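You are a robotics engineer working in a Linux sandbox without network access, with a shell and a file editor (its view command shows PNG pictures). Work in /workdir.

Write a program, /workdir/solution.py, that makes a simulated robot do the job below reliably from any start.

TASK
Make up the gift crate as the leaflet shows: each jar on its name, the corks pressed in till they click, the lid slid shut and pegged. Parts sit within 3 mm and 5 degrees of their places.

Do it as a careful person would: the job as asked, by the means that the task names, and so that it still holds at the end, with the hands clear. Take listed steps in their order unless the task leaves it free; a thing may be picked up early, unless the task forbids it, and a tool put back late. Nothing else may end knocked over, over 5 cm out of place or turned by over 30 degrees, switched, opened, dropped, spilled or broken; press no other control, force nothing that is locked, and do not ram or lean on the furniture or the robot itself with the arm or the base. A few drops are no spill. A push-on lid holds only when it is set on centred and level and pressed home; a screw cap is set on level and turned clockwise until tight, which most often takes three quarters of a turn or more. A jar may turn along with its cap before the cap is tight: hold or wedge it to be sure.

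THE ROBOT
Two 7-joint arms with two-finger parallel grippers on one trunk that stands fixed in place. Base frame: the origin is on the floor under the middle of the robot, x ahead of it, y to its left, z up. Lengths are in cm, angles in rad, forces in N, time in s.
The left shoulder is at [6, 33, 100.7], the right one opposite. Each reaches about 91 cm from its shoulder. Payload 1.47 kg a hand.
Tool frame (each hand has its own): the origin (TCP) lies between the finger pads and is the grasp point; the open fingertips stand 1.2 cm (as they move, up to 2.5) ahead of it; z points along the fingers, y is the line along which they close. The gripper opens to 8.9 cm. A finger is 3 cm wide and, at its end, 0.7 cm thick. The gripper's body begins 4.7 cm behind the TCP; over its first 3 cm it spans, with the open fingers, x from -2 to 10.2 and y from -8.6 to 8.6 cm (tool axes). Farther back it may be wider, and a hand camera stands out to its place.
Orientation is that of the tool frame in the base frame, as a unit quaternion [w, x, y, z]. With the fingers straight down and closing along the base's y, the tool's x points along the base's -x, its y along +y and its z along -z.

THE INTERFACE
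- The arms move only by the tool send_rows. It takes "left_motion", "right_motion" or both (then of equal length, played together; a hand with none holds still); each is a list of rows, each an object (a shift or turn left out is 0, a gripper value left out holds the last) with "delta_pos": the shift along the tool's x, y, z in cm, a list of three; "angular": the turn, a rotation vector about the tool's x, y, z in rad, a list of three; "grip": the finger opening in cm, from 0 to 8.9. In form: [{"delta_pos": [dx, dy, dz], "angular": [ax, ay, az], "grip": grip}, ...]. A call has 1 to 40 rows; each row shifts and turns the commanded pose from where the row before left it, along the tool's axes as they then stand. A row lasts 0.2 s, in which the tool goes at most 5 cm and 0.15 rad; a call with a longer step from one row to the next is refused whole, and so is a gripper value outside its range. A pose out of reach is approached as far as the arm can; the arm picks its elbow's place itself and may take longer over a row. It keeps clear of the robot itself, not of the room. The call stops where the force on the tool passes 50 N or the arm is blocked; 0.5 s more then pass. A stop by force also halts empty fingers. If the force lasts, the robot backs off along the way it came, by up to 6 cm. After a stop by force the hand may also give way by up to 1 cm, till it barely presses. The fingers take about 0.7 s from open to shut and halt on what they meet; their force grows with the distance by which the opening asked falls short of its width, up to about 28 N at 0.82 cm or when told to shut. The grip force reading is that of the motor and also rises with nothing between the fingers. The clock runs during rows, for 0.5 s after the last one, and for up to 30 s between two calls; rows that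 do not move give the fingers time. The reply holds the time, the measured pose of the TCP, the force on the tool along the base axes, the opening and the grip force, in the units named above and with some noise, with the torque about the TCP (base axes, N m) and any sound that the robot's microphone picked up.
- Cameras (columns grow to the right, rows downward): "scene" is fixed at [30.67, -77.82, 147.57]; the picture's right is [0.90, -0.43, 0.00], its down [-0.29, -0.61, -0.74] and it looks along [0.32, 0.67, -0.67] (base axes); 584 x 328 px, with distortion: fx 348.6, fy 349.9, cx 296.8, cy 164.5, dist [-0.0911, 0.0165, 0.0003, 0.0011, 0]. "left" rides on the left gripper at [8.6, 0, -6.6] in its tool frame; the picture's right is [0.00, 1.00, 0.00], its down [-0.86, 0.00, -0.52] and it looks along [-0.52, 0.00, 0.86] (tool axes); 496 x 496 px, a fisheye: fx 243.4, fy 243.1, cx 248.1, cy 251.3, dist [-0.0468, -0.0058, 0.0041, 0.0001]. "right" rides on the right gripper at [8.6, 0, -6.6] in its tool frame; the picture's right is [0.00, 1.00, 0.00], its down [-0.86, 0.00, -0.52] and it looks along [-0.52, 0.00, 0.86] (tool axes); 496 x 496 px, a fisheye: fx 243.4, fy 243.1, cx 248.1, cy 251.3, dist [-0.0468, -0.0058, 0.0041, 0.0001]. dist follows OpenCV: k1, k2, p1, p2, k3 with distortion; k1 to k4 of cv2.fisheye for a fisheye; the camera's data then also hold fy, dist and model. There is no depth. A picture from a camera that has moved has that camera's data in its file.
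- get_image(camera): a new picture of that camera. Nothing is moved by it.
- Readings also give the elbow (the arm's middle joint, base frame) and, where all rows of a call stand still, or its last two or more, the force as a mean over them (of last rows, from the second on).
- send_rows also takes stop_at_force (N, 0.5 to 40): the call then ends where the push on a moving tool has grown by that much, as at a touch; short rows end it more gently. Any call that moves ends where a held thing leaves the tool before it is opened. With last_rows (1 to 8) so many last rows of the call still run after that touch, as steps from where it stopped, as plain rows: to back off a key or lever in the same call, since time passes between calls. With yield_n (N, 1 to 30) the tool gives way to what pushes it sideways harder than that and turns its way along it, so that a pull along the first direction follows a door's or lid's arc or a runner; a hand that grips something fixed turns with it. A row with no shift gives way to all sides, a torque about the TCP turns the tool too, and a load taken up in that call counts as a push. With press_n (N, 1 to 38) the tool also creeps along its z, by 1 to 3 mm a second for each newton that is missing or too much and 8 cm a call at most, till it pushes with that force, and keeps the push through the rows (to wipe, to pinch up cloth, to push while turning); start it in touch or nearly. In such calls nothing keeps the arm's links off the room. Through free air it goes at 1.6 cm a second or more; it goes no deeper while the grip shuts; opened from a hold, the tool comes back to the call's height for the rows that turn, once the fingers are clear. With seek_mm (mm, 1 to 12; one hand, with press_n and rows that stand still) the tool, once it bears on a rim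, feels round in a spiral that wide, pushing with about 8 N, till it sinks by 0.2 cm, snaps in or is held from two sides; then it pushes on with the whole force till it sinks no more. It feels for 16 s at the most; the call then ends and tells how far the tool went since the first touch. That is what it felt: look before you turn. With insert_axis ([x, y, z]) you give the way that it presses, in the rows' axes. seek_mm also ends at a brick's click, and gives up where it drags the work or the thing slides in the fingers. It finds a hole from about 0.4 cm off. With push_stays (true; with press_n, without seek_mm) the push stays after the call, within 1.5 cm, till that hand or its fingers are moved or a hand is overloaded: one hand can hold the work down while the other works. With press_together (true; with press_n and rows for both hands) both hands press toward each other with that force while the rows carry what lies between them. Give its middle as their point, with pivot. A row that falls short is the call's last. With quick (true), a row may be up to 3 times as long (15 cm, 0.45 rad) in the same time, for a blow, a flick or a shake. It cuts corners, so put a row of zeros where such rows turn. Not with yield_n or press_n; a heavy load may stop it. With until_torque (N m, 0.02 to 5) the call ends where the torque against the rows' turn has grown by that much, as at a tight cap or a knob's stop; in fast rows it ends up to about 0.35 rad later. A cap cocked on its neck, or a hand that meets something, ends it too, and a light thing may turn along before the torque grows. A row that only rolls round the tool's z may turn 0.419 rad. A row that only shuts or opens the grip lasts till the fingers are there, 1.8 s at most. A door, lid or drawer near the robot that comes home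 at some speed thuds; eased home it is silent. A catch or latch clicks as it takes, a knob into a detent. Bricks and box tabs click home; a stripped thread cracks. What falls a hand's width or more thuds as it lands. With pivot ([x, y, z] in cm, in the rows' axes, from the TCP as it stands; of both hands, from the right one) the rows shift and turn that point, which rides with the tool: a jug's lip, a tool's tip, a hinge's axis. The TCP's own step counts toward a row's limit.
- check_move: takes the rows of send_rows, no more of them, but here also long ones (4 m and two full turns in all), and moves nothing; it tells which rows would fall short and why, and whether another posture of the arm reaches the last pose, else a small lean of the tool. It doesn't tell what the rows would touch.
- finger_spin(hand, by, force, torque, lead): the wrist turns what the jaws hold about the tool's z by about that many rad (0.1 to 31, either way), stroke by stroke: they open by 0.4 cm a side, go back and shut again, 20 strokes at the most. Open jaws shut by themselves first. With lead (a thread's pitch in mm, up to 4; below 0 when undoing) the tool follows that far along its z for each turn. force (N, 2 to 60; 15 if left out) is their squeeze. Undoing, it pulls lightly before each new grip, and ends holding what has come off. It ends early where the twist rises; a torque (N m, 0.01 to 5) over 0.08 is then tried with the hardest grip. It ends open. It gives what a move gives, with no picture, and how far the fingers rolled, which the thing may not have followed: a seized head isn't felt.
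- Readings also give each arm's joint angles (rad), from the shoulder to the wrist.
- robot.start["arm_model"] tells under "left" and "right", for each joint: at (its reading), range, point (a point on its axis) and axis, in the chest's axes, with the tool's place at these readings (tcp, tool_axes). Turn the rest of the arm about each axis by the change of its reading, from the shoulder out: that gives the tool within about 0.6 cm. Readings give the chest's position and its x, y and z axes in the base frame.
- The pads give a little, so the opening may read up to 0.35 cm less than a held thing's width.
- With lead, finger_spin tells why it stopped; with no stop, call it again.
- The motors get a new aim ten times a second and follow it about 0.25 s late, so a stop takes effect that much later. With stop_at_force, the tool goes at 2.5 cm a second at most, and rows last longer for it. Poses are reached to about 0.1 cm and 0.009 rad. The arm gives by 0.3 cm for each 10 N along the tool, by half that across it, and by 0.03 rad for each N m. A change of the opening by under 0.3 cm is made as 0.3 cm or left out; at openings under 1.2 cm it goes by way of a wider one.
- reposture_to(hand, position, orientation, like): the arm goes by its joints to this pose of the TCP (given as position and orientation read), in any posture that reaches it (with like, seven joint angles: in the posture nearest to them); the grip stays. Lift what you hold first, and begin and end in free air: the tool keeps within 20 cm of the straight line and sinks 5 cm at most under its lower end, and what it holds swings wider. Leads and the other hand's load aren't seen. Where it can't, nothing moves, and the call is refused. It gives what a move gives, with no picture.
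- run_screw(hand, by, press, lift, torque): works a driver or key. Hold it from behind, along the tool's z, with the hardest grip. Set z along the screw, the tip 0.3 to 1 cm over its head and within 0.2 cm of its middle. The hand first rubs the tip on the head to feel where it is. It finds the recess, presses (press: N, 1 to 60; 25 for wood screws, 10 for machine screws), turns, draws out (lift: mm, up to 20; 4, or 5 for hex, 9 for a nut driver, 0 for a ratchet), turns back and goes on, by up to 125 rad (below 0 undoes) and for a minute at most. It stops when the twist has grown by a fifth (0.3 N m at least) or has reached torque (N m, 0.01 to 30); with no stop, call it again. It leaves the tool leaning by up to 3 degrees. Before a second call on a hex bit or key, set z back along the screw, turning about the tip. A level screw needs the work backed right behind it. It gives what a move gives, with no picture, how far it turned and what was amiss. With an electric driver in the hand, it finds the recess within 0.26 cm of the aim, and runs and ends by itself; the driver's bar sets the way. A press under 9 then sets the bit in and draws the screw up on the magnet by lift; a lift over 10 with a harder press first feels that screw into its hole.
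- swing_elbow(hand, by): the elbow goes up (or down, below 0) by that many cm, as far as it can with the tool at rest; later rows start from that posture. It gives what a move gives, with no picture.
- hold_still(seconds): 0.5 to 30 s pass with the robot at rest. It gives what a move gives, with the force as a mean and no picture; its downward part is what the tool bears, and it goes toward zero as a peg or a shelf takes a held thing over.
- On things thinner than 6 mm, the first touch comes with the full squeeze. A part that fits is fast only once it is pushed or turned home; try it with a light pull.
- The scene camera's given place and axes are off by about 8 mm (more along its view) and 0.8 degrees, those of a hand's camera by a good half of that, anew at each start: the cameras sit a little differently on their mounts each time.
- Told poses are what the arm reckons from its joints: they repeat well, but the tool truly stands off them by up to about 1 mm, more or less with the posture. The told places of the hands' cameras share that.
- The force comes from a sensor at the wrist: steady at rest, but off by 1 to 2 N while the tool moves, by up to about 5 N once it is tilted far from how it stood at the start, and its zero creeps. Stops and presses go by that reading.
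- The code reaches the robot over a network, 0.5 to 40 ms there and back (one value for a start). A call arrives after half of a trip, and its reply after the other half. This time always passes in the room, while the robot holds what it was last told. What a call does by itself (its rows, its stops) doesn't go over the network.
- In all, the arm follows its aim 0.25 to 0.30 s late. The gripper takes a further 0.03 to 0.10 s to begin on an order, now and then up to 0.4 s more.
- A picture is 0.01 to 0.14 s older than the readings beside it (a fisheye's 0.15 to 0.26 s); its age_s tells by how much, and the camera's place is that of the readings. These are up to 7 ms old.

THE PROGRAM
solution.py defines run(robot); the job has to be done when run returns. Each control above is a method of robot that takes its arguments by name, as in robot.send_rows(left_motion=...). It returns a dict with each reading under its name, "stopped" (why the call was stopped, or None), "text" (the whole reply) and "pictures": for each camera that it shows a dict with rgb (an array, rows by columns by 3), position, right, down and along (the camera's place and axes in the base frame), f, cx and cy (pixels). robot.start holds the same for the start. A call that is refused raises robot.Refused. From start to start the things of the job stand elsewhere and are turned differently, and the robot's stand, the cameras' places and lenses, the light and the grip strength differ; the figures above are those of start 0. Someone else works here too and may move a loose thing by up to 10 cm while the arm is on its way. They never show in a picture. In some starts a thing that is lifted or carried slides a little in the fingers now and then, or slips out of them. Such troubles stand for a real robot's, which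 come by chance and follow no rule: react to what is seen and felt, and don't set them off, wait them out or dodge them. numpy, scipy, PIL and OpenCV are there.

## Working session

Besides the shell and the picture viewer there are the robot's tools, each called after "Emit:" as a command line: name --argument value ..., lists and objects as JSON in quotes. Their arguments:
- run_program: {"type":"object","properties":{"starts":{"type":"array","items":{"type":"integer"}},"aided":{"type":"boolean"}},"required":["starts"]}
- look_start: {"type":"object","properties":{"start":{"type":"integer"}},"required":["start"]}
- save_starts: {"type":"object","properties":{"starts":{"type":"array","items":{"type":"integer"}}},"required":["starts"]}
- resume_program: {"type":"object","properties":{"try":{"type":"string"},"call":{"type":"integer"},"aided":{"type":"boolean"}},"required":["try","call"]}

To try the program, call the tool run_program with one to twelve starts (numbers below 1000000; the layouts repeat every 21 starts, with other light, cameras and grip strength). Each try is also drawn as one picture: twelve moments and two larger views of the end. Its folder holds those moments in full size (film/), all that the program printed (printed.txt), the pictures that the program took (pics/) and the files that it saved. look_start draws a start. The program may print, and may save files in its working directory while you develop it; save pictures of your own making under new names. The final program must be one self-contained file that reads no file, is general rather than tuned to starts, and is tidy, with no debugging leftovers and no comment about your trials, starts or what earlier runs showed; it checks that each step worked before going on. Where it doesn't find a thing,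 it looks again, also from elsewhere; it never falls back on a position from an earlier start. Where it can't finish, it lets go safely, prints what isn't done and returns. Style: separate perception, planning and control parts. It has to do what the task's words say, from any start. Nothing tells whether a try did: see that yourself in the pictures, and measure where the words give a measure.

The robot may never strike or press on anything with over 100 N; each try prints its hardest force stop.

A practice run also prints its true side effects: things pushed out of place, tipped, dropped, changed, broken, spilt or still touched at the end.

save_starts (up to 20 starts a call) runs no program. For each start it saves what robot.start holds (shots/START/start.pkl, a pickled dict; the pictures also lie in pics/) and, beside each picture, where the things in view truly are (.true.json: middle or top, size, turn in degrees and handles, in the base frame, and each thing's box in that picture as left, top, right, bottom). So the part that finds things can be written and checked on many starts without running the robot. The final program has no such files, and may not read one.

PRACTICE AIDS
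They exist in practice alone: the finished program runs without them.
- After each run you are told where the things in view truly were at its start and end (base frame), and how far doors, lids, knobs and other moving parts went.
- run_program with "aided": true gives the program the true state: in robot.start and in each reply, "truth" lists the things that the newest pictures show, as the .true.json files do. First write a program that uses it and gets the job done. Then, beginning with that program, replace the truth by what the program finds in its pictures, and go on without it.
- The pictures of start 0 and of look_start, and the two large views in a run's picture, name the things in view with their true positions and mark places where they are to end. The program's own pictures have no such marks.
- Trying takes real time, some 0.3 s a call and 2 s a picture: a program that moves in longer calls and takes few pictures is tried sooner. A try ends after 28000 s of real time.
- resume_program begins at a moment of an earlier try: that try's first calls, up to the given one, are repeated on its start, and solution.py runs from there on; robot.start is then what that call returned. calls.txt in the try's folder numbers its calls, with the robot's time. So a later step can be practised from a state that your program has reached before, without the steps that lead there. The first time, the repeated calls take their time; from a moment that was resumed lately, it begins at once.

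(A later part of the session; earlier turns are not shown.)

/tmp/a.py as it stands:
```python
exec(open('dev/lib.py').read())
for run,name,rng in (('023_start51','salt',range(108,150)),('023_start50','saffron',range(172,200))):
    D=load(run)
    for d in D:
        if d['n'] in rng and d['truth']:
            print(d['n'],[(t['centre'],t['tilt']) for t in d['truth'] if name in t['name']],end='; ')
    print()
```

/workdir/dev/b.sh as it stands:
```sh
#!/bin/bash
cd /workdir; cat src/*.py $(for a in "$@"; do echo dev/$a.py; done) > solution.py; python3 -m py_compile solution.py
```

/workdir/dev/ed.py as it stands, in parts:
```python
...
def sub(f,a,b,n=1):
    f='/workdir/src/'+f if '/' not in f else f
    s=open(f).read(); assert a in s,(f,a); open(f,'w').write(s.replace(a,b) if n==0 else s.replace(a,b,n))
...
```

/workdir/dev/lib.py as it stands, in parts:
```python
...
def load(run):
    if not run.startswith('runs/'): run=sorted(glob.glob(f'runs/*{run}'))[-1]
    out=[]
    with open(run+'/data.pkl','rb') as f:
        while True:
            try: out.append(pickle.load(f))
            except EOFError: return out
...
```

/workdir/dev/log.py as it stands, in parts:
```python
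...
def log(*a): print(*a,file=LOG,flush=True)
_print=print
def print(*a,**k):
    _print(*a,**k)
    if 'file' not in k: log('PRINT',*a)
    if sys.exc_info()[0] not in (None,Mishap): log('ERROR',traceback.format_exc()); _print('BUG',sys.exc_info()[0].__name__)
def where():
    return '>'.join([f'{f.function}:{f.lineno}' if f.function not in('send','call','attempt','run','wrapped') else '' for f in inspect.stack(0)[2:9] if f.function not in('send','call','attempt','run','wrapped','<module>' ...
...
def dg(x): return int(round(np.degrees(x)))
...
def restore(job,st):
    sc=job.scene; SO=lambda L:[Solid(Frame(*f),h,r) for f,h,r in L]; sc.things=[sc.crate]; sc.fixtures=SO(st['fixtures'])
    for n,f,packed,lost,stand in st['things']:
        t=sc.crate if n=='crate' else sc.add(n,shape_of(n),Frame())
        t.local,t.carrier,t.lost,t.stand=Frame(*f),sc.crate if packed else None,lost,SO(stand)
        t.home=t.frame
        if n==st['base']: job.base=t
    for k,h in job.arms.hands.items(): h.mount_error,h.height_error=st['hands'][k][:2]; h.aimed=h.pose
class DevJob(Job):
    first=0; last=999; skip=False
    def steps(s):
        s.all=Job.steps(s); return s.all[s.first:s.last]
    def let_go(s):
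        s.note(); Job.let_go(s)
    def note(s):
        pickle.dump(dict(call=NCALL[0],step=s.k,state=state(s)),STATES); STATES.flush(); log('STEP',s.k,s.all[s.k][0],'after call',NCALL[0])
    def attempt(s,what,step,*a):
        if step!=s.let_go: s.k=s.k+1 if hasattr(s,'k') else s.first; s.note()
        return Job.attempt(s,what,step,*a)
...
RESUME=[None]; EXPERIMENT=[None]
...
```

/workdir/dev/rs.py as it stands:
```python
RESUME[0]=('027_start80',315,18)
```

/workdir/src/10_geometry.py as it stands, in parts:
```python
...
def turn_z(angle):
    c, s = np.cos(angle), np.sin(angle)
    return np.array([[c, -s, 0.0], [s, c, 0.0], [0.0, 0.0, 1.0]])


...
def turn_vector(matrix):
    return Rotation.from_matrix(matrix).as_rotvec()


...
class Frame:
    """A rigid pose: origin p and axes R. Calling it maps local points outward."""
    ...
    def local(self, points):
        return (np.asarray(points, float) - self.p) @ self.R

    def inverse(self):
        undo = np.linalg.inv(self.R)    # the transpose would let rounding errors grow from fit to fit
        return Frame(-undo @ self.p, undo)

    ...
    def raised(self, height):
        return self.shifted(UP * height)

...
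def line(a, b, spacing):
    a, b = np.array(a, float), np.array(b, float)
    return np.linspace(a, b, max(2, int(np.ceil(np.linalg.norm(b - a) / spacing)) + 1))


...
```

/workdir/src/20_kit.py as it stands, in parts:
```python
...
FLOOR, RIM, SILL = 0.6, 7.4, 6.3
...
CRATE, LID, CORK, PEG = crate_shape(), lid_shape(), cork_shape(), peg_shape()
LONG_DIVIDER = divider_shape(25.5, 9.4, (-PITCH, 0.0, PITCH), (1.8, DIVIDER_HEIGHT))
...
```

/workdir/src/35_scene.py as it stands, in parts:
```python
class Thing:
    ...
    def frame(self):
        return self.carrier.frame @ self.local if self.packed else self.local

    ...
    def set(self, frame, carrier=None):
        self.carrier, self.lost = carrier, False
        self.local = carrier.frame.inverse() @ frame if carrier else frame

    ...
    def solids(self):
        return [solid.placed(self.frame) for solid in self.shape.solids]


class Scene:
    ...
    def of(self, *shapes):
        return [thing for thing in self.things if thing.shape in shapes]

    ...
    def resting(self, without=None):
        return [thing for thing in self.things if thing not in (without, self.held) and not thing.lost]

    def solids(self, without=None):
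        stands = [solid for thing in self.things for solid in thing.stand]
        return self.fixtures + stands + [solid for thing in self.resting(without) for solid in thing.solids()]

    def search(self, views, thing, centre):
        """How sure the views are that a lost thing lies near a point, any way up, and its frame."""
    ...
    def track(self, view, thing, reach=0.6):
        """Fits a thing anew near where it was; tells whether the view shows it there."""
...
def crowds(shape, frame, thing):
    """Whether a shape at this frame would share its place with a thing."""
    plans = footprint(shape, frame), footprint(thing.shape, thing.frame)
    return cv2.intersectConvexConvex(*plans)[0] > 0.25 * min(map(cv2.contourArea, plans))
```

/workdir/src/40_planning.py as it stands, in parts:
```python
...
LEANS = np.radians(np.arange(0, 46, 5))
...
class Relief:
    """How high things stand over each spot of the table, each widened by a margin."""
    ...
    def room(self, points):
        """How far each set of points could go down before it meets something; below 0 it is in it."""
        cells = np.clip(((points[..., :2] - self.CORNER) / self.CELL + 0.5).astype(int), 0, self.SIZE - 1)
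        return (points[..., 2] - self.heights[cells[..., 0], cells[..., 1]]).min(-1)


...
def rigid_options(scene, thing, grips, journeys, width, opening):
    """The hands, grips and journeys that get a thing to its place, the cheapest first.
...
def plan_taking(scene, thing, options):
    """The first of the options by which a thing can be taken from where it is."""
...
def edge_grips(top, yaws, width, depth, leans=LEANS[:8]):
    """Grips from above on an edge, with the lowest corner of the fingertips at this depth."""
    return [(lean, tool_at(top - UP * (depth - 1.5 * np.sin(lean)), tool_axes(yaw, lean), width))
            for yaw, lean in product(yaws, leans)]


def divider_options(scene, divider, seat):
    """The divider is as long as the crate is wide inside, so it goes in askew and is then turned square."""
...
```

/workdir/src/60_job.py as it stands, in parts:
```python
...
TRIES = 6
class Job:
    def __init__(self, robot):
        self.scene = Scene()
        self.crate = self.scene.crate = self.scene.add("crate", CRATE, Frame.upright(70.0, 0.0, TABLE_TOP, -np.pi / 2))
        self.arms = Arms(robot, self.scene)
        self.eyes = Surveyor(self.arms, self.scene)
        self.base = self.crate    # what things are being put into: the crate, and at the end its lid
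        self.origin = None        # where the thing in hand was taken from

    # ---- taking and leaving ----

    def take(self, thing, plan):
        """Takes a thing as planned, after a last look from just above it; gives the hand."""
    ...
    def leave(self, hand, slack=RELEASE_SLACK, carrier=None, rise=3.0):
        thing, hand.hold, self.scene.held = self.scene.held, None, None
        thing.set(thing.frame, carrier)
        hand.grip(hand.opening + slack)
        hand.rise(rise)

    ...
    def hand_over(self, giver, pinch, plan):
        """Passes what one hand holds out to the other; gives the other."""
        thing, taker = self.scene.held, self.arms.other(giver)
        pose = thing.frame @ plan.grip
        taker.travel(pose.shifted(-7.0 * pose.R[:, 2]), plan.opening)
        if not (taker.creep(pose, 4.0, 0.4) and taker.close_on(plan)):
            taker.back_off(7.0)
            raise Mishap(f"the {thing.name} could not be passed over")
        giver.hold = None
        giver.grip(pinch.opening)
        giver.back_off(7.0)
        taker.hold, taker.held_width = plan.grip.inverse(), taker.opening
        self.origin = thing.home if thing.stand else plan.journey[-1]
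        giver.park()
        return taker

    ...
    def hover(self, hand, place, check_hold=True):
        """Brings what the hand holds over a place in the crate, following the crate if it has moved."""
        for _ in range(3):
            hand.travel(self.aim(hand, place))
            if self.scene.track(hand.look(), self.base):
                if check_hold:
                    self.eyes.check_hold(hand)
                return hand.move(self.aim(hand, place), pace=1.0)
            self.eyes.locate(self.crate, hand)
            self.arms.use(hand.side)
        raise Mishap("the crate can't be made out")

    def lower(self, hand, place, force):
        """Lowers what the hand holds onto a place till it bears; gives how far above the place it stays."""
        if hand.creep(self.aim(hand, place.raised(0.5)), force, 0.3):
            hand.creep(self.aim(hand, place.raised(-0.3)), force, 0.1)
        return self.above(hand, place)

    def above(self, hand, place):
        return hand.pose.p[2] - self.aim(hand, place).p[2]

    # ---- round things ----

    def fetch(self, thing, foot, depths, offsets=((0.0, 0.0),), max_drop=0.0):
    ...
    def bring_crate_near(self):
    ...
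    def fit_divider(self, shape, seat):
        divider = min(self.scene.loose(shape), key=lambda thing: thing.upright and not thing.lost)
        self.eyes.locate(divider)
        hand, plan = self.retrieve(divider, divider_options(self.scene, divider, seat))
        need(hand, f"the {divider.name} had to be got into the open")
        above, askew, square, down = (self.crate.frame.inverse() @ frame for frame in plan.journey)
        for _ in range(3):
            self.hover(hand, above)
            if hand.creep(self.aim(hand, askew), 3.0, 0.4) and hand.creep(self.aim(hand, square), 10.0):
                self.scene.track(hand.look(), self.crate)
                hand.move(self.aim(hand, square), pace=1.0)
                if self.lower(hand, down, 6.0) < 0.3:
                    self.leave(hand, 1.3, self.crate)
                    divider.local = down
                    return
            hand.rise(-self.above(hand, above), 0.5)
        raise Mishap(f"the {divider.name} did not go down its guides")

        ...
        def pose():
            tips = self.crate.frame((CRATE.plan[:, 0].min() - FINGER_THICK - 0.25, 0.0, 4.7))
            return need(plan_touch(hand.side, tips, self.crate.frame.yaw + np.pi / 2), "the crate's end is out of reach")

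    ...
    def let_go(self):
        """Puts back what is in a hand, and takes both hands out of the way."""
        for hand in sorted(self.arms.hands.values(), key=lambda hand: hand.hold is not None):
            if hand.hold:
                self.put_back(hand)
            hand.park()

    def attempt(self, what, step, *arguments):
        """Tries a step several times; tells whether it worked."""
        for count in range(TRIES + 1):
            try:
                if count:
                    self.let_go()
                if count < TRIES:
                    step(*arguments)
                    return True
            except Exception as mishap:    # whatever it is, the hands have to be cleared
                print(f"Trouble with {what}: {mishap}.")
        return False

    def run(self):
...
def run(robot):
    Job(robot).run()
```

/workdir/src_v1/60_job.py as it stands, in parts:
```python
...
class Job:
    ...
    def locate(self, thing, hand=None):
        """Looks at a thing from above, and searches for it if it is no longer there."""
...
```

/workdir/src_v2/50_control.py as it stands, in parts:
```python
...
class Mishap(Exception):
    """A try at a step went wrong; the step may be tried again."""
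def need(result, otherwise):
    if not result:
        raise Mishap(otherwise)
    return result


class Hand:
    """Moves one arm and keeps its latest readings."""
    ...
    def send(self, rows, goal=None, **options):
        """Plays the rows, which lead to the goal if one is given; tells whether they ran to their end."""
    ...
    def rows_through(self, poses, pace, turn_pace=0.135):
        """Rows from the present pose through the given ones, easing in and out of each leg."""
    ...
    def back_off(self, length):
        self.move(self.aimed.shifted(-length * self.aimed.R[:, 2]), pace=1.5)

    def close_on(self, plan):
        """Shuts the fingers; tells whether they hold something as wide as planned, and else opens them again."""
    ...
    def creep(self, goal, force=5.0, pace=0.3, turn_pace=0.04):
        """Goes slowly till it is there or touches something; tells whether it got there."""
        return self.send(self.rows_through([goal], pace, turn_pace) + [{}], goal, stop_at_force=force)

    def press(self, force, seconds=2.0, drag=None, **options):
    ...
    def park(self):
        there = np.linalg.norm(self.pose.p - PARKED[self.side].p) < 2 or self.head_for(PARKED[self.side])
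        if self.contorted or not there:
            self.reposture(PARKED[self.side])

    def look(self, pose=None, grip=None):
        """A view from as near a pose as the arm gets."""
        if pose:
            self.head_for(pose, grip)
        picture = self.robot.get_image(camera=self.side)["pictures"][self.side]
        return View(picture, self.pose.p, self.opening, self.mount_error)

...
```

```bash
cd /workdir; awk '/STEP 23/,/STEP 24/' runs/032_start85/log.txt | head -5;  grep -n "did not close" -B22 runs/032_start85/log.txt | cut -c1-215 | sed 's/J\[[^]]*\]//'; sed -n '/^def divider_options/,/^def plan_lid/p' src/40_planning.py
```

```text
STEP 23 the juniper jar after call 280
#281 588s l nearer:1916>use:1910>park:1882>head_for:1842>move:1808 p[57.77 42.01 96.11] a[ 0.  6. -0.] F[0.  0.1 0. ] w4.48 g0.0 J[ 0.5  0.2 -0.7  1.9  0.2  1.  -0.3]  
#282 591s r measure_jar:2254>look_at:1895>look:1889>head_for:1842>move:1808 p[57.79 -9.34 84.97] a[11. 27.  0.] F[-0.3  0.2  0.4] w8.88 g0.1 J[ 0.4  0.3 -0.   2.2 -0.5  0.2  0.7]  
#283 PIC 69 r centre_jar:2318>measure_jar:2254>look_at:1895>look:1890 
   fit wood16 [71.55 -4.06 74.  ] y-90.6 t0.0 moved [0.07 0.02 0.  ] n331 sh0.97 dbt0.01 gift crate err [0.05 0.04]
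446-#290 609s l pack_jar:2302>fetch:2220>take:2090>creep:1854 p[67.2  14.6  79.34] a[ 0. -0.  0.] F[0.  0.1 0.1] w5.4 g0.1   
447-#291 610s l pack_jar:2302>fetch:2220>take:2092>close_on:1817>grip:1864 p[67.2  14.54 79.36] a[ 0. -0. -0.] F[-0.1 -0.1  0.3] w4.2 g28.1   
448-#292 612s l pack_jar:2302>fetch:2220>take:2100>rise:1826>move:1808 p[67.15 14.57 81.37] a[ 0. -0. -0.] F[ 0.3  0.1 -0.5] w4.2 g27.8   
449-#293 617s l fetch:2230>set_down:2112>travel:1847>head_for:1842>move:1808 p[60.99  3.11 82.32] a[-15.   0.   0.] F[ 0.   0.3 -0.3] w4.2 g27.7   
450-#294 618s l pack_jar:2302>fetch:2230>set_down:2116>move:1808 p[60.98  2.99 82.33] a[-15.   0.   0.] F[-0.1  0.  -0.3] w4.2 g27.4   
451-#295 621s l pack_jar:2302>fetch:2230>set_down:2117>creep:1854 p[60.97  3.01 79.74] a[-15.   0.   0.] F[ 0.   0.1 -0.5] w4.2 g27.2   
452-#296 623s l pack_jar:2302>fetch:2230>set_down:2118>creep:1854 p[61.03  2.98 79.35] a[-15.  -0.  -0.] F[ 0.3 -0.1  0.3] w4.2 g28.1  stopped in row 8 (left hand): the force on 
453-#297 624s l pack_jar:2302>fetch:2230>set_down:2119>leave:2106>grip:1864 p[61.03  2.98 79.35] a[-15.  -0.  -0.] F[0.1 0.  0.1] w5.56 g0.1   
454-#298 626s l fetch:2230>set_down:2119>leave:2107>rise:1826>move:1808 p[60.99  2.97 82.36] a[-15.  -0.  -0.] F[-0.2 -0.1  0. ] w5.56 g0.0   
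455-#299 630s l nearer:1916>use:1910>park:1882>head_for:1842>move:1808 p[58.12 42.01 96.37] a[-0.  6.  0.] F[ 0.1 -0.1  0.2] w5.56 g0.0   
456-#300 634s r glance:1975>look_at:1895>look:1889>head_for:1842>move:1808 p[54.02  0.92 88.01] a[17. 10. -0.] F[-0.4  0.1  0.3] w8.88 g0.1   
457-#301 PIC 72 r pack_jar:2302>fetch:2214>locate:1981>glance:1975>look_at:1895>look:1890 
458-   fit saffron2 [61.05  3.03 74.  ] y-15.0 t0.0 moved [0.02 0.   0.  ] n69 sh0.81 dbt0.02 saffron jar err [-0.05  0.03]
459-   plan_move right c3.8 w4.0/5.4 [0.8  0.   5.68] z[ 0.  0. -1.] y[ 0. -1.  0.] to [ 68.25 -13.63  75.02] halfway False 14.9s
460-#302 651s r fetch:2220>take:2085>travel:1847>head_for:1842>move:1808 p[61.88  3.   83.45] a[-0. -0. -0.] F[-0.3  0.   0.3] w5.48 g0.1   
461-#303 PIC 73 r pack_jar:2302>fetch:2220>take:2087>look:1890 
462-   fit saffron2 [61.04  3.08 74.  ] y0.0 t0.0 moved [-0.04  0.01  0.  ] n54 sh0.95 dbt0.02 saffron jar err [-0.06  0.08]
463-#304 652s r pack_jar:2302>fetch:2220>take:2088>move:1808 p[61.89  3.05 81.95] a[-0. -0. -0.] F[-0.3  0.   0.3] w5.48 g0.0   
464-#305 655s r pack_jar:2302>fetch:2220>take:2090>creep:1854 p[61.88  3.06 79.78] a[-0. -0. -0.] F[-0.4  0.   0.3] w5.48 g0.0   
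465-#306 657s r pack_jar:2302>fetch:2220>take:2092>close_on:1817>grip:1864 p[61.88  3.06 79.79] a[-0. -0. -0.] F[-0.2  0.   0.2] w0.0 g22.4   
466-#307 658s r pack_jar:2302>fetch:2220>take:2092>close_on:1822>grip:1864 p[61.88  3.06 79.79] a[-0. -0. -0.] F[-0.3  0.   0.3] w5.4 g0.0   
467-#308 660s r pack_jar:2302>fetch:2220>take:2094>move:1808 p[61.85  3.07 83.5 ] a[-0.  0. -0.] F[-0.4  0.   0. ] w5.4 g0.0   
468:PRINT Trouble with the saffron jar: the fingers did not close on the saffron jar.
def divider_options(scene, divider, seat):
    """The divider is as long as the crate is wide inside, so it goes in askew and is then turned square."""
    long = divider.shape is LONG_DIVIDER
    grips = [(cost + 0.05 * abs(along), grip) for along in ((0.0, 3.2, -3.2, 6.4, -6.4) if long else (3.0, -3.0))
             for cost, grip in edge_grips(np.array([along, 0, DIVIDER_HEIGHT]), (0.0, np.pi), 0.3, 1.8)]
    journeys = []
    for flip, skew in product((0.0, np.pi), np.radians((17, -17) if long else (28, -28))):
        down = scene.crate.frame @ seat @ Frame.upright(0, 0, 0, flip)
        square = down.raised(GUIDE_TOP + 0.8 - FLOOR)
        askew = square @ Frame.upright(0, 0, 0, skew)
        turning = abs(wrap(down.yaw + skew - divider.frame.yaw))
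        journeys.append((0.3 * turning, [askew.raised(RIM + 0.7 - GUIDE_TOP), askew, square, down]))
    return rigid_options(scene, divider, grips, journeys, 0.3, 2.0)


LID_SHUT = Frame((HOLES[0][0] - BAR_X, 0.0, SILL))
LID_TRAVEL = 27.2     # from where its leading edge is level with the crate's low end


def plan_lid(scene, lid):
```

```bash
cd /workdir; sed -n 188,232p runs/032_start88/log.txt | sed 's/J\[[^]]*\]//; s/fit_divider:[0-9]*>//; s/stopped in row/STOP/' | cut -c1-170; sed -n '/^def plan_drag/,/^def plan_press/p' src/40_planning.py; sed -n '/^def rigid_options/,/^def way_out/p' src/40_planning.py; grep -n "MAX_STRETCH =" src/*.py; sed -n '/^def stretch/,/^def /p' src/*.py
```

```text
#104 PIC 33 r hover:2188>look:1890 held short divider off [ 0.08 -0.05 -0.05] tilt 0
   fit wood16 [75.56 -5.23 74.  ] y-101.2 t0.0 moved [-0.41 -0.41  0.  ] n199 sh0.90 dbt0.01 gift crate err [-0.02 -0.03]
   fit wood16 [75.56 -5.23 74.  ] y-101.2 t0.0 moved [-0.31  0.07  0.  ] n199 sh0.90 dbt0.01 gift crate err [-0.02 -0.03]
#105 205s l hover:2190>check_hold:2003>look:1889>head_for:1842>move:1808 p[72.6  19.01 86.22] a[-75.  52.  -0.] F[-0.7 -0.8  0.6] w8.88 g0.1   
#106 PIC 34 l hover:2190>check_hold:2003>look:1890 held short divider off [ 0.08 -0.05 -0.05] tilt 0
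   fit wood6 [77.3   1.43 82.89] y16.0 t0.2 moved [ 0.02  0.01 -0.01] n41 sh0.73 dbt0.04 short divider err [-0.1   0.02]
#107 207s r hover:2191>move:1808 p[78.38  1.52 87.78] a[17. 35. -0.] F[ 0.1 -0.3 -1.2] w0.29 g23.2   
#108 210s r creep:1854 p[78.38  1.51 84.17] a[17. 35. -0.] F[ 0.2 -0.2 -0.8] w0.29 g22.8   
#109 213s r creep:1854 p[78.35  0.68 84.13] a[-11.  35.  -0.] F[ 0.4 -0.2 -0.9] w0.29 g23.1   
#110 PIC 35 r look:1890 held short divider off [ 0.09 -0.07 -0.02] tilt 0
   fit wood16 [75.5 -5.2 74. ] y-101.1 t0.0 moved [-0.06  0.03  0.  ] n261 sh0.87 dbt0.01 gift crate err [-0.08  0.01]
#111 215s r move:1808 p[78.35  0.68 84.13] a[-11.  35.  -0.] F[ 0.4 -0.1 -0.7] w0.29 g22.6   
#112 219s r lower:2198>creep:1854 p[78.34  0.8  81.04] a[-11.  35.  -0.] F[ 0.4 -0.4  0.1] w0.29 g22.7  STOP 16 (right hand): the force on the tool changed by as much as 
#113 223s r rise:1826>move:1808 p[78.25  0.71 87.61] a[-11.  35.  -0.] F[ 0.5 -0.6 -0.9] w0.29 g23.3   
#114 225s r hover:2187>travel:1847>head_for:1842>move:1808 p[78.22  1.52 87.7 ] a[17. 35. -0.] F[ 0.5 -0.3 -0.9] w0.29 g22.8   
#115 PIC 36 r hover:2188>look:1890 held short divider off [ 0.02 -0.06 -0.08] tilt 0
   fit wood16 [75.46 -5.27 74.  ] y-101.0 t0.0 moved [-0.03 -0.    0.  ] n220 sh0.91 dbt0.01 gift crate err [-0.02  0.04]
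#116 227s l hover:2190>check_hold:2003>look:1889>head_for:1842>move:1808 p[71.96 18.58 86.15] a[-75.  52.  -0.] F[-0.6 -0.8  0.7] w8.88 g0.0   
#117 PIC 37 l hover:2190>check_hold:2003>look:1890 held short divider off [ 0.02 -0.06 -0.08] tilt 0
   fit wood6 [76.64  1.05 82.82] y16.6 t0.5 moved [0.04 0.01 0.01] n42 sh0.75 dbt0.04 short divider err [-0.07  0.04]
#118 228s r hover:2191>move:1808 p[78.17  1.47 87.69] a[17. 35.  0.] F[ 0.4 -0.2 -1.3] w0.29 g23.2   
#119 231s r creep:1854 p[78.21  1.45 84.11] a[17. 35.  0.] F[ 0.4 -0.6 -0.8] w0.29 g22.7   
#120 235s r creep:1854 p[78.17  0.71 84.09] a[-11.  35.   0.] F[ 0.7 -0.7 -0.6] w0.29 g22.8   
#121 PIC 38 r look:1890 held short divider off [ 0.05 -0.02  0.01] tilt 0
   fit wood16 [75.4  -5.23 74.  ] y-100.8 t0.0 moved [-0.06  0.04  0.  ] n278 sh0.93 dbt0.01 gift crate err [-0.08  0.08]
#122 236s r move:1808 p[78.17  0.71 84.11] a[-11.  35.   0.] F[ 0.6 -0.4 -0.5] w0.29 g22.9   
#123 240s r lower:2198>creep:1854 p[78.2   0.77 80.98] a[-11.  35.   0.] F[ 0.5 -0.6 -0.1] w0.29 g23.0  STOP 16 (right hand): the force on the tool changed by as much as 
#124 244s r rise:1826>move:1808 p[78.12  0.73 87.72] a[-11.  35.   0.] F[ 0.3 -0.7 -0.9] w0.29 g23.1   
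#125 246s r hover:2187>travel:1847>head_for:1842>move:1808 p[78.08  1.44 87.71] a[17. 35. -0.] F[ 0.7 -0.3 -1.1] w0.29 g23.3   
#126 PIC 39 r hover:2188>look:1890 held short divider off [ 0.05 -0.06  0.01] tilt 0
   fit wood16 [75.3  -5.32 74.  ] y-100.8 t0.0 moved [-0.08  0.05  0.  ] n222 sh0.92 dbt0.01 gift crate err [-0.08 -0.01]
#127 248s l hover:2190>check_hold:2003>look:1889>head_for:1842>move:1808 p[71.87 18.53 86.16] a[-75.  52.  -0.] F[-0.8 -0.7  0.8] w8.88 g0.1   
#128 PIC 40 l hover:2190>check_hold:2003>look:1890 held short divider off [ 0.05 -0.06  0.01] tilt 0
   fit wood6 [76.53  0.93 82.84] y17.3 t0.3 moved [0.02 0.01 0.01] n44 sh0.79 dbt0.04 short divider err [-0.07  0.04]
#129 249s r hover:2191>move:1808 p[77.98  1.45 87.69] a[17. 35. -0.] F[ 0.6 -0.5 -1. ] w0.29 g22.6   
#130 252s r creep:1854 p[78.01  1.46 84.06] a[17. 35.  0.] F[ 0.5 -0.2 -1.1] w0.29 g22.8   
#131 256s r creep:1854 p[78.05  0.61 84.11] a[-11.  35.   0.] F[ 0.6 -0.7 -1.1] w0.29 g23.2   
#132 PIC 41 r look:1890 held short divider off [ 0.07 -0.01 -0.  ] tilt 0
   fit wood16 [75.25 -5.29 74.  ] y-100.7 t0.0 moved [-0.05  0.02  0.  ] n283 sh0.94 dbt0.01 gift crate err [-0.13  0.01]
#133 257s r move:1808 p[78.06  0.61 84.13] a[-11.  35.   0.] F[ 0.7 -0.8 -0.8] w0.29 g22.7   
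#134 261s r lower:2198>creep:1854 p[78.04  0.71 81.02] a[-11.  35.   0.] F[ 0.9 -0.5 -0.1] w0.29 g22.7  STOP 16 (right hand): the force on the tool changed by as much as 
#135 265s r rise:1826>move:1808 p[77.99  0.64 87.71] a[-11.  35.   0.] F[ 0.4 -0.7 -0.9] w0.29 g22.9   
PRINT Trouble with short divider 1: the short divider did not go down its guides.
STEP 6 short divider 1 after call 135
#136 269s l let_go:2578>let_go:2461>park:1882>head_for:1842>move:1808 p[58.   42.04 96.07] a[ 0.  6. -0.] F[ 0.  -0.1  0.4] w8.88 g0.0   
def plan_drag(scene):
    """Draws the crate by its front wall to where both arms work in it with ease; None if that gains little."""
    crate = scene.crate
    loose = [thing for thing in scene.resting(crate) if not thing.packed]

    def strain(frame):
        """How far the crate's ends are beyond easy reach, and how much it crowds the loose things."""
        ends = frame([(-1.5 * PITCH, 0, 0), (1.5 * PITCH, 0, 0)])
        total = max(0.0, *(np.linalg.norm((end - SHOULDER[side])[:2]) - EASY_REACH for end, side in zip(ends, SIDES)))
        for thing in loose:
            plan = frame.local(thing.frame(thing.shape.underside))[:, :2]
            gap = np.linalg.norm(plan - np.clip(plan, CRATE.plan.min(0), CRATE.plan.max(0)), axis=1).min()
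            total += 3.0 * max(0.0, (4.2 if thing.shape.width < 1 else 1.5) - gap)
        return total

    now, options = strain(crate.frame), []
    if now <= 1.0:
        return None
    for dx, dy, turning in product(np.arange(4, -12.1, -1.0), np.arange(-6, 6.1, 1.5), (0.0, -0.08, 0.08, -0.16, 0.16)):
        way = [Frame(crate.frame.p + k * np.array([dx, dy, 0]), turn_z(crate.frame.yaw + k * turning))
               for k in np.linspace(0, 1, 9)]
        gain = now - strain(way[-1])
        if gain > 1.0:
            options.append((0.25 * np.hypot(dx, dy) + 4 * abs(turning) - gain, way))
    relief = Relief([solid for thing in loose for solid in thing.solids()] + scene.fixtures
                    + [solid for thing in scene.things for solid in thing.stand], 0.8)
    grips = edge_grips(np.array([0.0, -6.8, RIM]), (0.0, np.pi), 0.8, 1.2, LEANS)
    for _, way in sorted(options, key=lambda option: option[0]):
        counts = [np.sum(relief.room(frame.raised(0.1)(CRATE.underside)[:, None]) < 0) for frame in way]
        if counts[-1] == 0 and max(counts) <= counts[0]:
            return plan_taking(scene, crate, rigid_options(scene, crate, grips, [(0.0, way[-1:])], 0.8, 2.2))
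    return None


def plan_press(scene, thing, opening, way):
def rigid_options(scene, thing, grips, journeys, width, opening):
    """The hands, grips and journeys that get a thing to its place, the cheapest first.

    Grips are (cost, tool pose in the thing's frame), journeys (cost, frames that the thing goes through).
    """
    reliefs = [Relief(scene.solids(without=thing), margin) for margin in (0.5, 0.2)]
    points, options = hand_points(width, opening), []
    for (a, grip), (b, journey), side in product(grips, journeys, SIDES):
        poses = [frame @ grip for frame in journey]
        if all(within_reach(side, pose.p, pose.R) for pose in poses):
            blocked = sum(any(relief.room(pose(points)) <= 0 for pose in poses) for relief in reliefs)
            if blocked < len(reliefs):
                options.append(Option(a + b + 2.0 * blocked, side, grip=grip, width=width, opening=opening, journey=journey))
    return sorted(options, key=lambda option: option.cost)


def way_out(axes):
src/10_geometry.py:158:MAX_STRETCH = 63.6                       # shoulder to wrist centre, short of a straight elbow
def stretch(side, p, R):
    """How far the wrist's centre has to be from the shoulder; takes stacks of poses too."""
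    axis = R[..., 2]
    wrist = p - WRIST_BEHIND * axis - SHOULDER[side]
    along = (wrist * axis).sum(-1)
    aside = np.linalg.norm(wrist - along[..., None] * axis, axis=-1)
    return np.hypot(along, aside - WRIST_ASIDE)


def tip_ahead(opening):
```

```bash
cd /workdir; python3 - <<'E'
exec(open('dev/ed.py').read())
sub('50_control.py','''        return self.send(self.rows_through([goal], pace, turn_pace) + [{}], goal, stop_at_force=force)
''','''        free = self.send(self.rows_through([goal], pace, turn_pace) + [{}], goal, stop_at_force=force)
        miss = goal.inverse() @ self.pose
        need(not free or np.linalg.norm([*miss.p, *(12.0 * turn_vector(miss.R))]) < 0.7, f"the {self.side} arm falls short")
        return free
''')
sub('60_job.py','''        if not (taker.creep(pose, 4.0, 0.4) and taker.close_on(plan)):
            taker.back_off(7.0)
            raise Mishap(f"the {thing.name} could not be passed over")
''','''        try:
            need(taker.creep(pose, 4.0, 0.4) and taker.close_on(plan), f"the {thing.name} could not be passed over")
        except Mishap:
            taker.back_off(7.0)
            raise
''')
sub('60_job.py','''        self.origin = None        # where the thing in hand was taken from
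''','''        self.origin = None        # where the thing in hand was taken from
        self.settled = None       # where the crate stood when it was last found to be within reach
''')
sub('60_job.py','''            self.eyes.locate(self.crate, hand)

    def fit_divider''','''            self.eyes.locate(self.crate, hand)
        self.settled = self.crate.frame

    def crate_strayed(self):
        return self.settled and np.abs(self.crate.frame(CRATE.underside) - self.settled(CRATE.underside)).max() > 1.5

    def in_guides(self, hand, down):
        """Lowers the divider in hand; tells whether it went all the way with both its ends in line."""
        if self.lower(hand, down, 6.0) > 0.3:
            return False
        self.scene.track(hand.look(), self.crate)
        divider = self.scene.held
        return np.abs((self.crate.frame @ down).local(divider.frame(divider.shape.underside))[:, 1]).max() < 0.5

    def fit_divider''')
sub('60_job.py','''                if self.lower(hand, down, 6.0) < 0.3:
''','''                if self.in_guides(hand, down):
''')
sub('60_job.py','''                if count < TRIES:
                    step(*arguments)
                    return True
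''','''                if count == TRIES:
                    break
                if self.crate_strayed():
                    self.bring_crate_near()
                step(*arguments)
                return True
''')
sub('40_planning.py','''    if now <= 1.0:
        return None
''','''    if now <= 1.0 or any(crowds(CRATE, crate.frame, thing) for thing in loose):
        return None
''')
sub('dev/log.py','''class DevJob(Job):''','''_in_guides=Job.in_guides
def in_guides(s,h,down):
    r=_in_guides(s,h,down); d=s.scene.held; y=(s.crate.frame@down).local(d.frame(d.shape.underside))[:,1]; log('GUIDES',r,'%.2f %.2f'%(y.min(),y.max())); return r
Job.in_guides=in_guides
_creep=Hand.creep
def creep(h,goal,*a,**k):
    r=_creep(h,goal,*a,**k); m=goal.inverse()@h.pose; e=np.linalg.norm([*m.p,*(12*turn_vector(m.R))])
    if r and e>0.3: log('SHORT %.2f'%e,m.p,where())
    return r
Hand.creep=creep
class DevJob(Job):''')
sub('dev/log.py','''    for k,h in job.arms.hands.items(): h.mount_error''','''    job.settled=sc.crate.frame
    for k,h in job.arms.hands.items(): h.mount_error''')
E
grep -n "underside" src/20_kit.py; sed -n '/^def divider_shape/,/^def jar_shape/p' src/20_kit.py | head -24; echo "RESUME[0]=('032_start88',55,12)" > dev/rs.py; dev/b.sh log rs
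```

```text
168:        self.underside = np.vstack([line(corners[k - 1], corners[k], 0.5)[1:] for k in range(len(plan))])
172:        return self.sketch.hull if self.sketch else self.underside
def divider_shape(length, clips_at, slots, slot_zs):
    half, top = length / 2, DIVIDER_HEIGHT
    side = [(-half, 0), (half, 0), (half, top - 0.3), (half - 0.3, top), (0.3 - half, top), (-half, top - 0.3)]
    points = [(x, y, z) for x, z in side for y in (-0.15, 0.15)]
    stand = [Solid.box((x - 0.6, x + 0.6), (-y, y), (-STAND_LIFT, z))
             for x in (-clips_at, clips_at) for y, z in ((2.25, 0.0), (0.9, 1.05))]
    stand.append(Solid.box((-clips_at, clips_at), (-2.25, -1.2), (-STAND_LIFT, 0.0)))
    shape = Shape("wood", rectangle((-half, half), (-0.15, 0.15)), (0, top), [Outline(points, "wood")],
                  [Solid.box((-half, half), (-0.15, 0.15), (0, top))], [Outline(points)], stand, 0.38)
    shape.sketch = divider_sketch(half, slots, slot_zs)
    shape.slots = np.array([(x, 0.0, z) for x, z in product(slots, np.linspace(*slot_zs, 8)[1:-1])])
    for x in np.linspace(1.2 - half, half - 1.2, 2 * int(half) - 1):
        shape.pinches += [(0.05 * abs(x), (x, 0, top / 2), END_TO_END, top, (0.8, 0.45, 0.2))]
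        shape.pinches += [(0.05 * abs(x), (x, 0, z), FACE_TO_FACE, 0.3, (0.6,)) for z in (0.7, top - 0.7)]
    return shape


def jar_shape(name):
```

Emit:
resume_program --try "032_start88" --call 55 --aided true

```text
start 88: the program ran to its end; ended at 431 s after 157 calls; force stops 0; side effects: none; picture: runs/033_start88/film.png
truly, at the start (base frame, cm): gift crate middle [72.3, -4.8, 77.7], turned -91.0 degrees; long divider middle [60.5, -5.9, 76.2], turned -91.0 degrees; short divider middle [58.0, -24.3, 76.2], turned -2.0 degrees; short divider middle [57.9, -28.7, 76.2], turned -2.0 degrees; short divider middle [57.7, -33.1, 76.2], turned -2.0 degrees; pesto jar middle [77.4, 36.2, 76.6], turned -70.0 degrees; olive jar middle [77.7, 28.9, 76.6], turned -84.0 degrees; pepper jar middle [74.8, 22.3, 76.6], turned -76.0 degrees; honey jar middle [80.4, 14.8, 76.6], turned -84.0 degrees; salt jar middle [66.3, 37.9, 76.1], turned -86.0 degrees; chilli jar middle [66.2, 29.1, 76.1], turned -86.0 degrees; juniper jar middle [66.6, 21.4, 76.1], turned -93.0 degrees; saffron jar middle [73.3, 13.6, 76.1], turned -87.0 degrees; sliding lid middle [81.3, -39.0, 75.0], turned -95.0 degrees; lid peg middle [57.5, -48.9, 76.6], turned -80.0 degrees; lid peg middle [61.4, -48.2, 76.6], turned -80.0 degrees
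truly, at the end (base frame, cm): gift crate middle [72.4, -5.1, 77.7], turned -90.0 degrees; long divider middle [72.4, -4.7, 76.4], turned -91.0 degrees; short divider middle [72.5, -4.6, 76.4], turned 0.0 degrees; short divider middle [72.4, -11.1, 76.4], turned -1.0 degrees; short divider middle [72.5, 1.8, 76.4], turned -1.0 degrees; pesto jar middle [75.8, 4.8, 77.2], turned -71.0 degrees; olive jar middle [77.7, 28.9, 76.6], turned -84.0 degrees; pepper jar middle [74.8, 22.3, 76.6], turned -76.0 degrees; honey jar middle [80.4, 14.8, 76.6], turned -84.0 degrees; salt jar middle [66.3, 37.9, 76.1], turned -86.0 degrees; chilli jar middle [66.2, 29.1, 76.1], turned -86.0 degrees; juniper jar middle [66.6, 21.4, 76.1], turned -93.0 degrees; saffron jar middle [73.3, 13.6, 76.1], turned -87.0 degrees; sliding lid middle [81.3, -39.0, 75.0], turned -95.0 degrees; lid peg middle [57.5, -48.9, 76.6], turned -80.0 degrees; lid peg middle [61.4, -48.2, 76.6], turned -80.0 degrees
Trouble with the long divider: the long divider slipped out of the fingers.
The crate is made up.
VERDICT jars 8 max 33.13 lid,pegs [34.3  8.9  1. ] [ 44.2 -14.9   2.6] [ 43.5 -11.    2.6]
cpu 27 pics 37 calls 211
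```

```bash
cd /workdir; grep -h "GUIDES\|SHORT" runs/033_start88/log.txt | cut -c1-150; cat > dev/rs.py <<'E'
RESUME[0]=('032_start88',55,10)
def ex(job):
    with open('/workdir/runs/032_start88/data.pkl','rb') as f:
        while True:
            d=pickle.load(f)
            if d['n']==26: break
    old=job.crate.frame; div=job.scene.of(LONG_DIVIDER)[0]; plan=plan_taking(job.scene,div,divider_options(job.scene,div,Frame((0,0,FLOOR))))
    st=d['state']; h=job.arms.hands['right']; new=Frame(*st['things'][0][1])
    def retrieve(thing,options):
        del job.retrieve
        job.origin=div.frame; h.hold=Frame(*st['hands']['right'][3]); h.held_width=0.33; job.scene.held=div; div.set(h.pose@h.hold)
        job.crate.set(new); plan.journey=[new@old.inverse()@f for f in plan.journey]; del job.eyes.locate
        return h,plan
    job.retrieve=retrieve; job.eyes.locate=lambda *a:None; job.run()
EXPERIMENT[0]=ex
E
dev/b.sh log rs
```

```text
GUIDES True -0.21 0.16
SHORT 0.33 [ 0.04 -0.03 -0.32] fit_divider:2307>in_guides:2597>in_guides:2290>lower:2205
GUIDES True -0.12 0.22
SHORT 0.31 [ 0.03 -0.08 -0.29] fit_divider:2307>in_guides:2597>in_guides:2290>lower:2205
GUIDES True -0.09 0.24
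SHORT 0.31 [ 0.08  0.01 -0.29] fit_divider:2307>in_guides:2597>in_guides:2290>lower:2205
GUIDES True -0.14 0.21
```

Emit:
resume_program --try "032_start88" --call 71 --aided true

```text
start 88: the program ran to its end; ended at 322 s after 98 calls; force stops 0; side effects: none; picture: runs/034_start88/film.png
truly, at the start (base frame, cm): gift crate middle [72.3, -4.8, 77.7], turned -91.0 degrees; long divider middle [60.5, -5.9, 76.2], turned -91.0 degrees; short divider middle [58.0, -24.3, 76.2], turned -2.0 degrees; short divider middle [57.9, -28.7, 76.2], turned -2.0 degrees; short divider middle [57.7, -33.1, 76.2], turned -2.0 degrees; pesto jar middle [77.4, 36.2, 76.6], turned -70.0 degrees; olive jar middle [77.7, 28.9, 76.6], turned -84.0 degrees; pepper jar middle [74.8, 22.3, 76.6], turned -76.0 degrees; honey jar middle [80.4, 14.8, 76.6], turned -84.0 degrees; salt jar middle [66.3, 37.9, 76.1], turned -86.0 degrees; chilli jar middle [66.2, 29.1, 76.1], turned -86.0 degrees; juniper jar middle [66.6, 21.4, 76.1], turned -93.0 degrees; saffron jar middle [73.3, 13.6, 76.1], turned -87.0 degrees; sliding lid middle [81.3, -39.0, 75.0], turned -95.0 degrees; lid peg middle [57.5, -48.9, 76.6], turned -80.0 degrees; lid peg middle [61.4, -48.2, 76.6], turned -80.0 degrees
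truly, at the end (base frame, cm): gift crate middle [72.3, -4.8, 77.7], turned -90.0 degrees; long divider middle [72.3, -4.4, 76.4], turned -91.0 degrees; short divider middle [72.3, -4.4, 76.4], turned 0.0 degrees; short divider middle [72.2, -10.8, 76.4], turned 0.0 degrees; short divider middle [72.4, 2.0, 76.4], turned 0.0 degrees; pesto jar middle [77.4, 36.2, 76.6], turned -70.0 degrees; olive jar middle [77.7, 28.9, 76.6], turned -84.0 degrees; pepper jar middle [74.8, 22.3, 76.6], turned -76.0 degrees; honey jar middle [80.4, 14.8, 76.6], turned -84.0 degrees; salt jar middle [66.3, 37.9, 76.1], turned -86.0 degrees; chilli jar middle [66.2, 29.1, 76.1], turned -86.0 degrees; juniper jar middle [66.6, 21.4, 76.1], turned -93.0 degrees; saffron jar middle [73.3, 13.6, 76.1], turned -87.0 degrees; sliding lid middle [81.3, -39.0, 75.0], turned -95.0 degrees; lid peg middle [57.5, -48.9, 76.6], turned -80.0 degrees; lid peg middle [61.4, -48.2, 76.6], turned -80.0 degrees
The crate is made up.
VERDICT jars 5 max 31.06 lid,pegs [34.6  9.   1. ] [ 44.5 -14.8   2.6] [ 43.8 -10.9   2.6] [ 44.1 -12.9   1.3]
cpu 9 pics 26 calls 152
```

```bash
cd /workdir; python3 - <<'E'
import re,glob,numpy as np
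for f in sorted(glob.glob('runs/0[123]*/log.txt')):
    step='';last=-99
    if f[5:8] in('020','022','023','027','031','034'): continue
    for i,l in enumerate(open(f)):
        if l.startswith('STEP'): step=l.strip()
        m=re.search(r'fit wood16.*gift crate err \[\s*(\S+)\s+(\S+?)\s*\]',l)
        if m and np.hypot(float(m[1]),float(m[2]))>1.5 and i-last>60: print(f[5:16],step,m[1],m[2]); last=i
        if 'crate moved between' in l or 'too few views' in l: print(f[5:16],step,l[6:90].strip())
E
```

```text
012_start9/  -0.3 1.53
014_start4/  0.28 -6.42
014_start4/  Trying again: the crate moved between the views.
015_start0/  -7.34 0.5
016_start6/ STEP 2 calibrating the left camera after call 18 0.68 7.33
017_start3/ STEP 43 the lid after call 487 0.22 1.79
017_start7/ STEP 1 calibrating the right camera after call 2 Trouble with calibrating the right camera: the crate moved between the views.
017_start7/ STEP 4 bringing the crate within reach after call 67 4.2 5.98
019_start30 STEP 4 bringing the crate within reach after call 54 -6.86 -0.41
019_start31 STEP 4 bringing the crate within reach after call 53 4.95 1.51
019_start32 STEP 2 calibrating the left camera after call 18 -4.7 -1.03
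019_start32 STEP 2 calibrating the left camera after call 18 Trouble with calibrating the left camera: the crate moved between the views.
019_start33 STEP 1 calibrating the right camera after call 2 Trouble with calibrating the right camera: the crate moved between the views.
019_start35 STEP 1 calibrating the right camera after call 2 Trouble with calibrating the right camera: the crate moved between the views.
026_start71 STEP 2 calibrating the left camera after call 18 Trouble with calibrating the left camera: the crate moved between the views.
032_start88 STEP 5 the long divider after call 55 -3.43 0.52
032_start92 STEP 2 calibrating the left camera after call 18 0.14 -6.02
032_start94 STEP 2 calibrating the left camera after call 18 Trouble with calibrating the left camera: the crate moved between the views.
```

```bash
cd /workdir; cat > dev/nudge.py <<'E'
# practice: before two random steps the crate is dragged elsewhere without the scene being told
import os
RNG=np.random.default_rng(int(os.getcwd().split('start')[-1])+1000*int(os.path.basename(os.getcwd())[:3]))
WHEN={int(RNG.integers(5,9)),int(RNG.choice([10,12,16,18,22,24,26,30,32])),int(RNG.choice([42,42,44,99]))}
def nudge(job):
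    sc=job.scene; crate=sc.crate; job.eyes.locate(crate); old=crate.frame; loose=[t for t in sc.resting(crate) if not t.packed]
    relief=Relief([s for t in loose for s in t.solids()]+sc.fixtures+[s for t in sc.things for s in t.stand],0.8)
    grips=edge_grips(np.array([0.0,-6.8,RIM]),(0.0,np.pi),0.8,1.2,LEANS)
    for _ in range(60):
        d=np.array([RNG.uniform(2,6),RNG.uniform(-5,5),0]); a=RNG.uniform(-.2,.2)
        way=[Frame(old.p+k*d,turn_z(old.yaw+k*a)) for k in np.linspace(0,1,9)]
        if any(relief.room(f.raised(0.1)(CRATE.underside))<0 for f in way): continue
        plan=plan_taking(sc,crate,rigid_options(sc,crate,grips,[(0.0,way[-1:])],0.8,2.2))
        if plan:
            h=job.take(crate,plan); h.creep(plan.journey[-1]@h.hold.inverse(),15.0,0.5,0.02); job.leave(h,1.2); h.park(); crate.set(old)
            log('NUDGED',d,dg(a)); _print('nudged before',job.all[job.k][0],d[:2].round(1),dg(a)); return
_attempt=DevJob.attempt
def attempt(s,what,step,*a):
    if step!=s.let_go and getattr(s,'k',0)+1 in WHEN:
        s.k+=1
        try: nudge(s)
        except Mishap as e: _print('nudge failed',e); s.let_go()
        s.k-=1
    return _attempt(s,what,step,*a)
DevJob.attempt=attempt
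E
grep "^STEP" runs/032_start86/log.txt | awk '{printf "%s %s %s %s; ", $2,$3,$4,$5}'; dev/b.sh log nudge
```

```text
0 getting ready after; 1 calibrating the right; 2 calibrating the left; 3 finding the parts; 4 bringing the crate; 5 the long divider; 6 short divider 1; 7 short divider 2; 8 short divider 3; 9 bringing the crate; 10 the pesto jar; 11 the pesto jar; 12 the olive jar; 13 the olive jar; 14 the pepper jar; 15 the pepper jar; 16 the honey jar; 17 the honey jar; 18 the salt jar; 19 the salt jar; 20 the chilli jar; 21 the chilli jar; 22 the juniper jar; 23 the juniper jar; 24 the saffron jar; 25 the saffron jar; 26 the salt jar's; 27 the salt jar's; 28 the chilli jar's; 29 the chilli jar's; 30 the juniper jar's; 31 the juniper jar's; 32 the saffron jar's; 33 the saffron jar's; 34 the last check; 35 the last check; 36 the last check; 37 the last check; 38 the last check; 39 the last check; 40 the last check; 41 the last check; 42 the lid after; 43 the lid after; 44 peg 1 after; 45 peg 2 after; 45 peg 2 after; 
```

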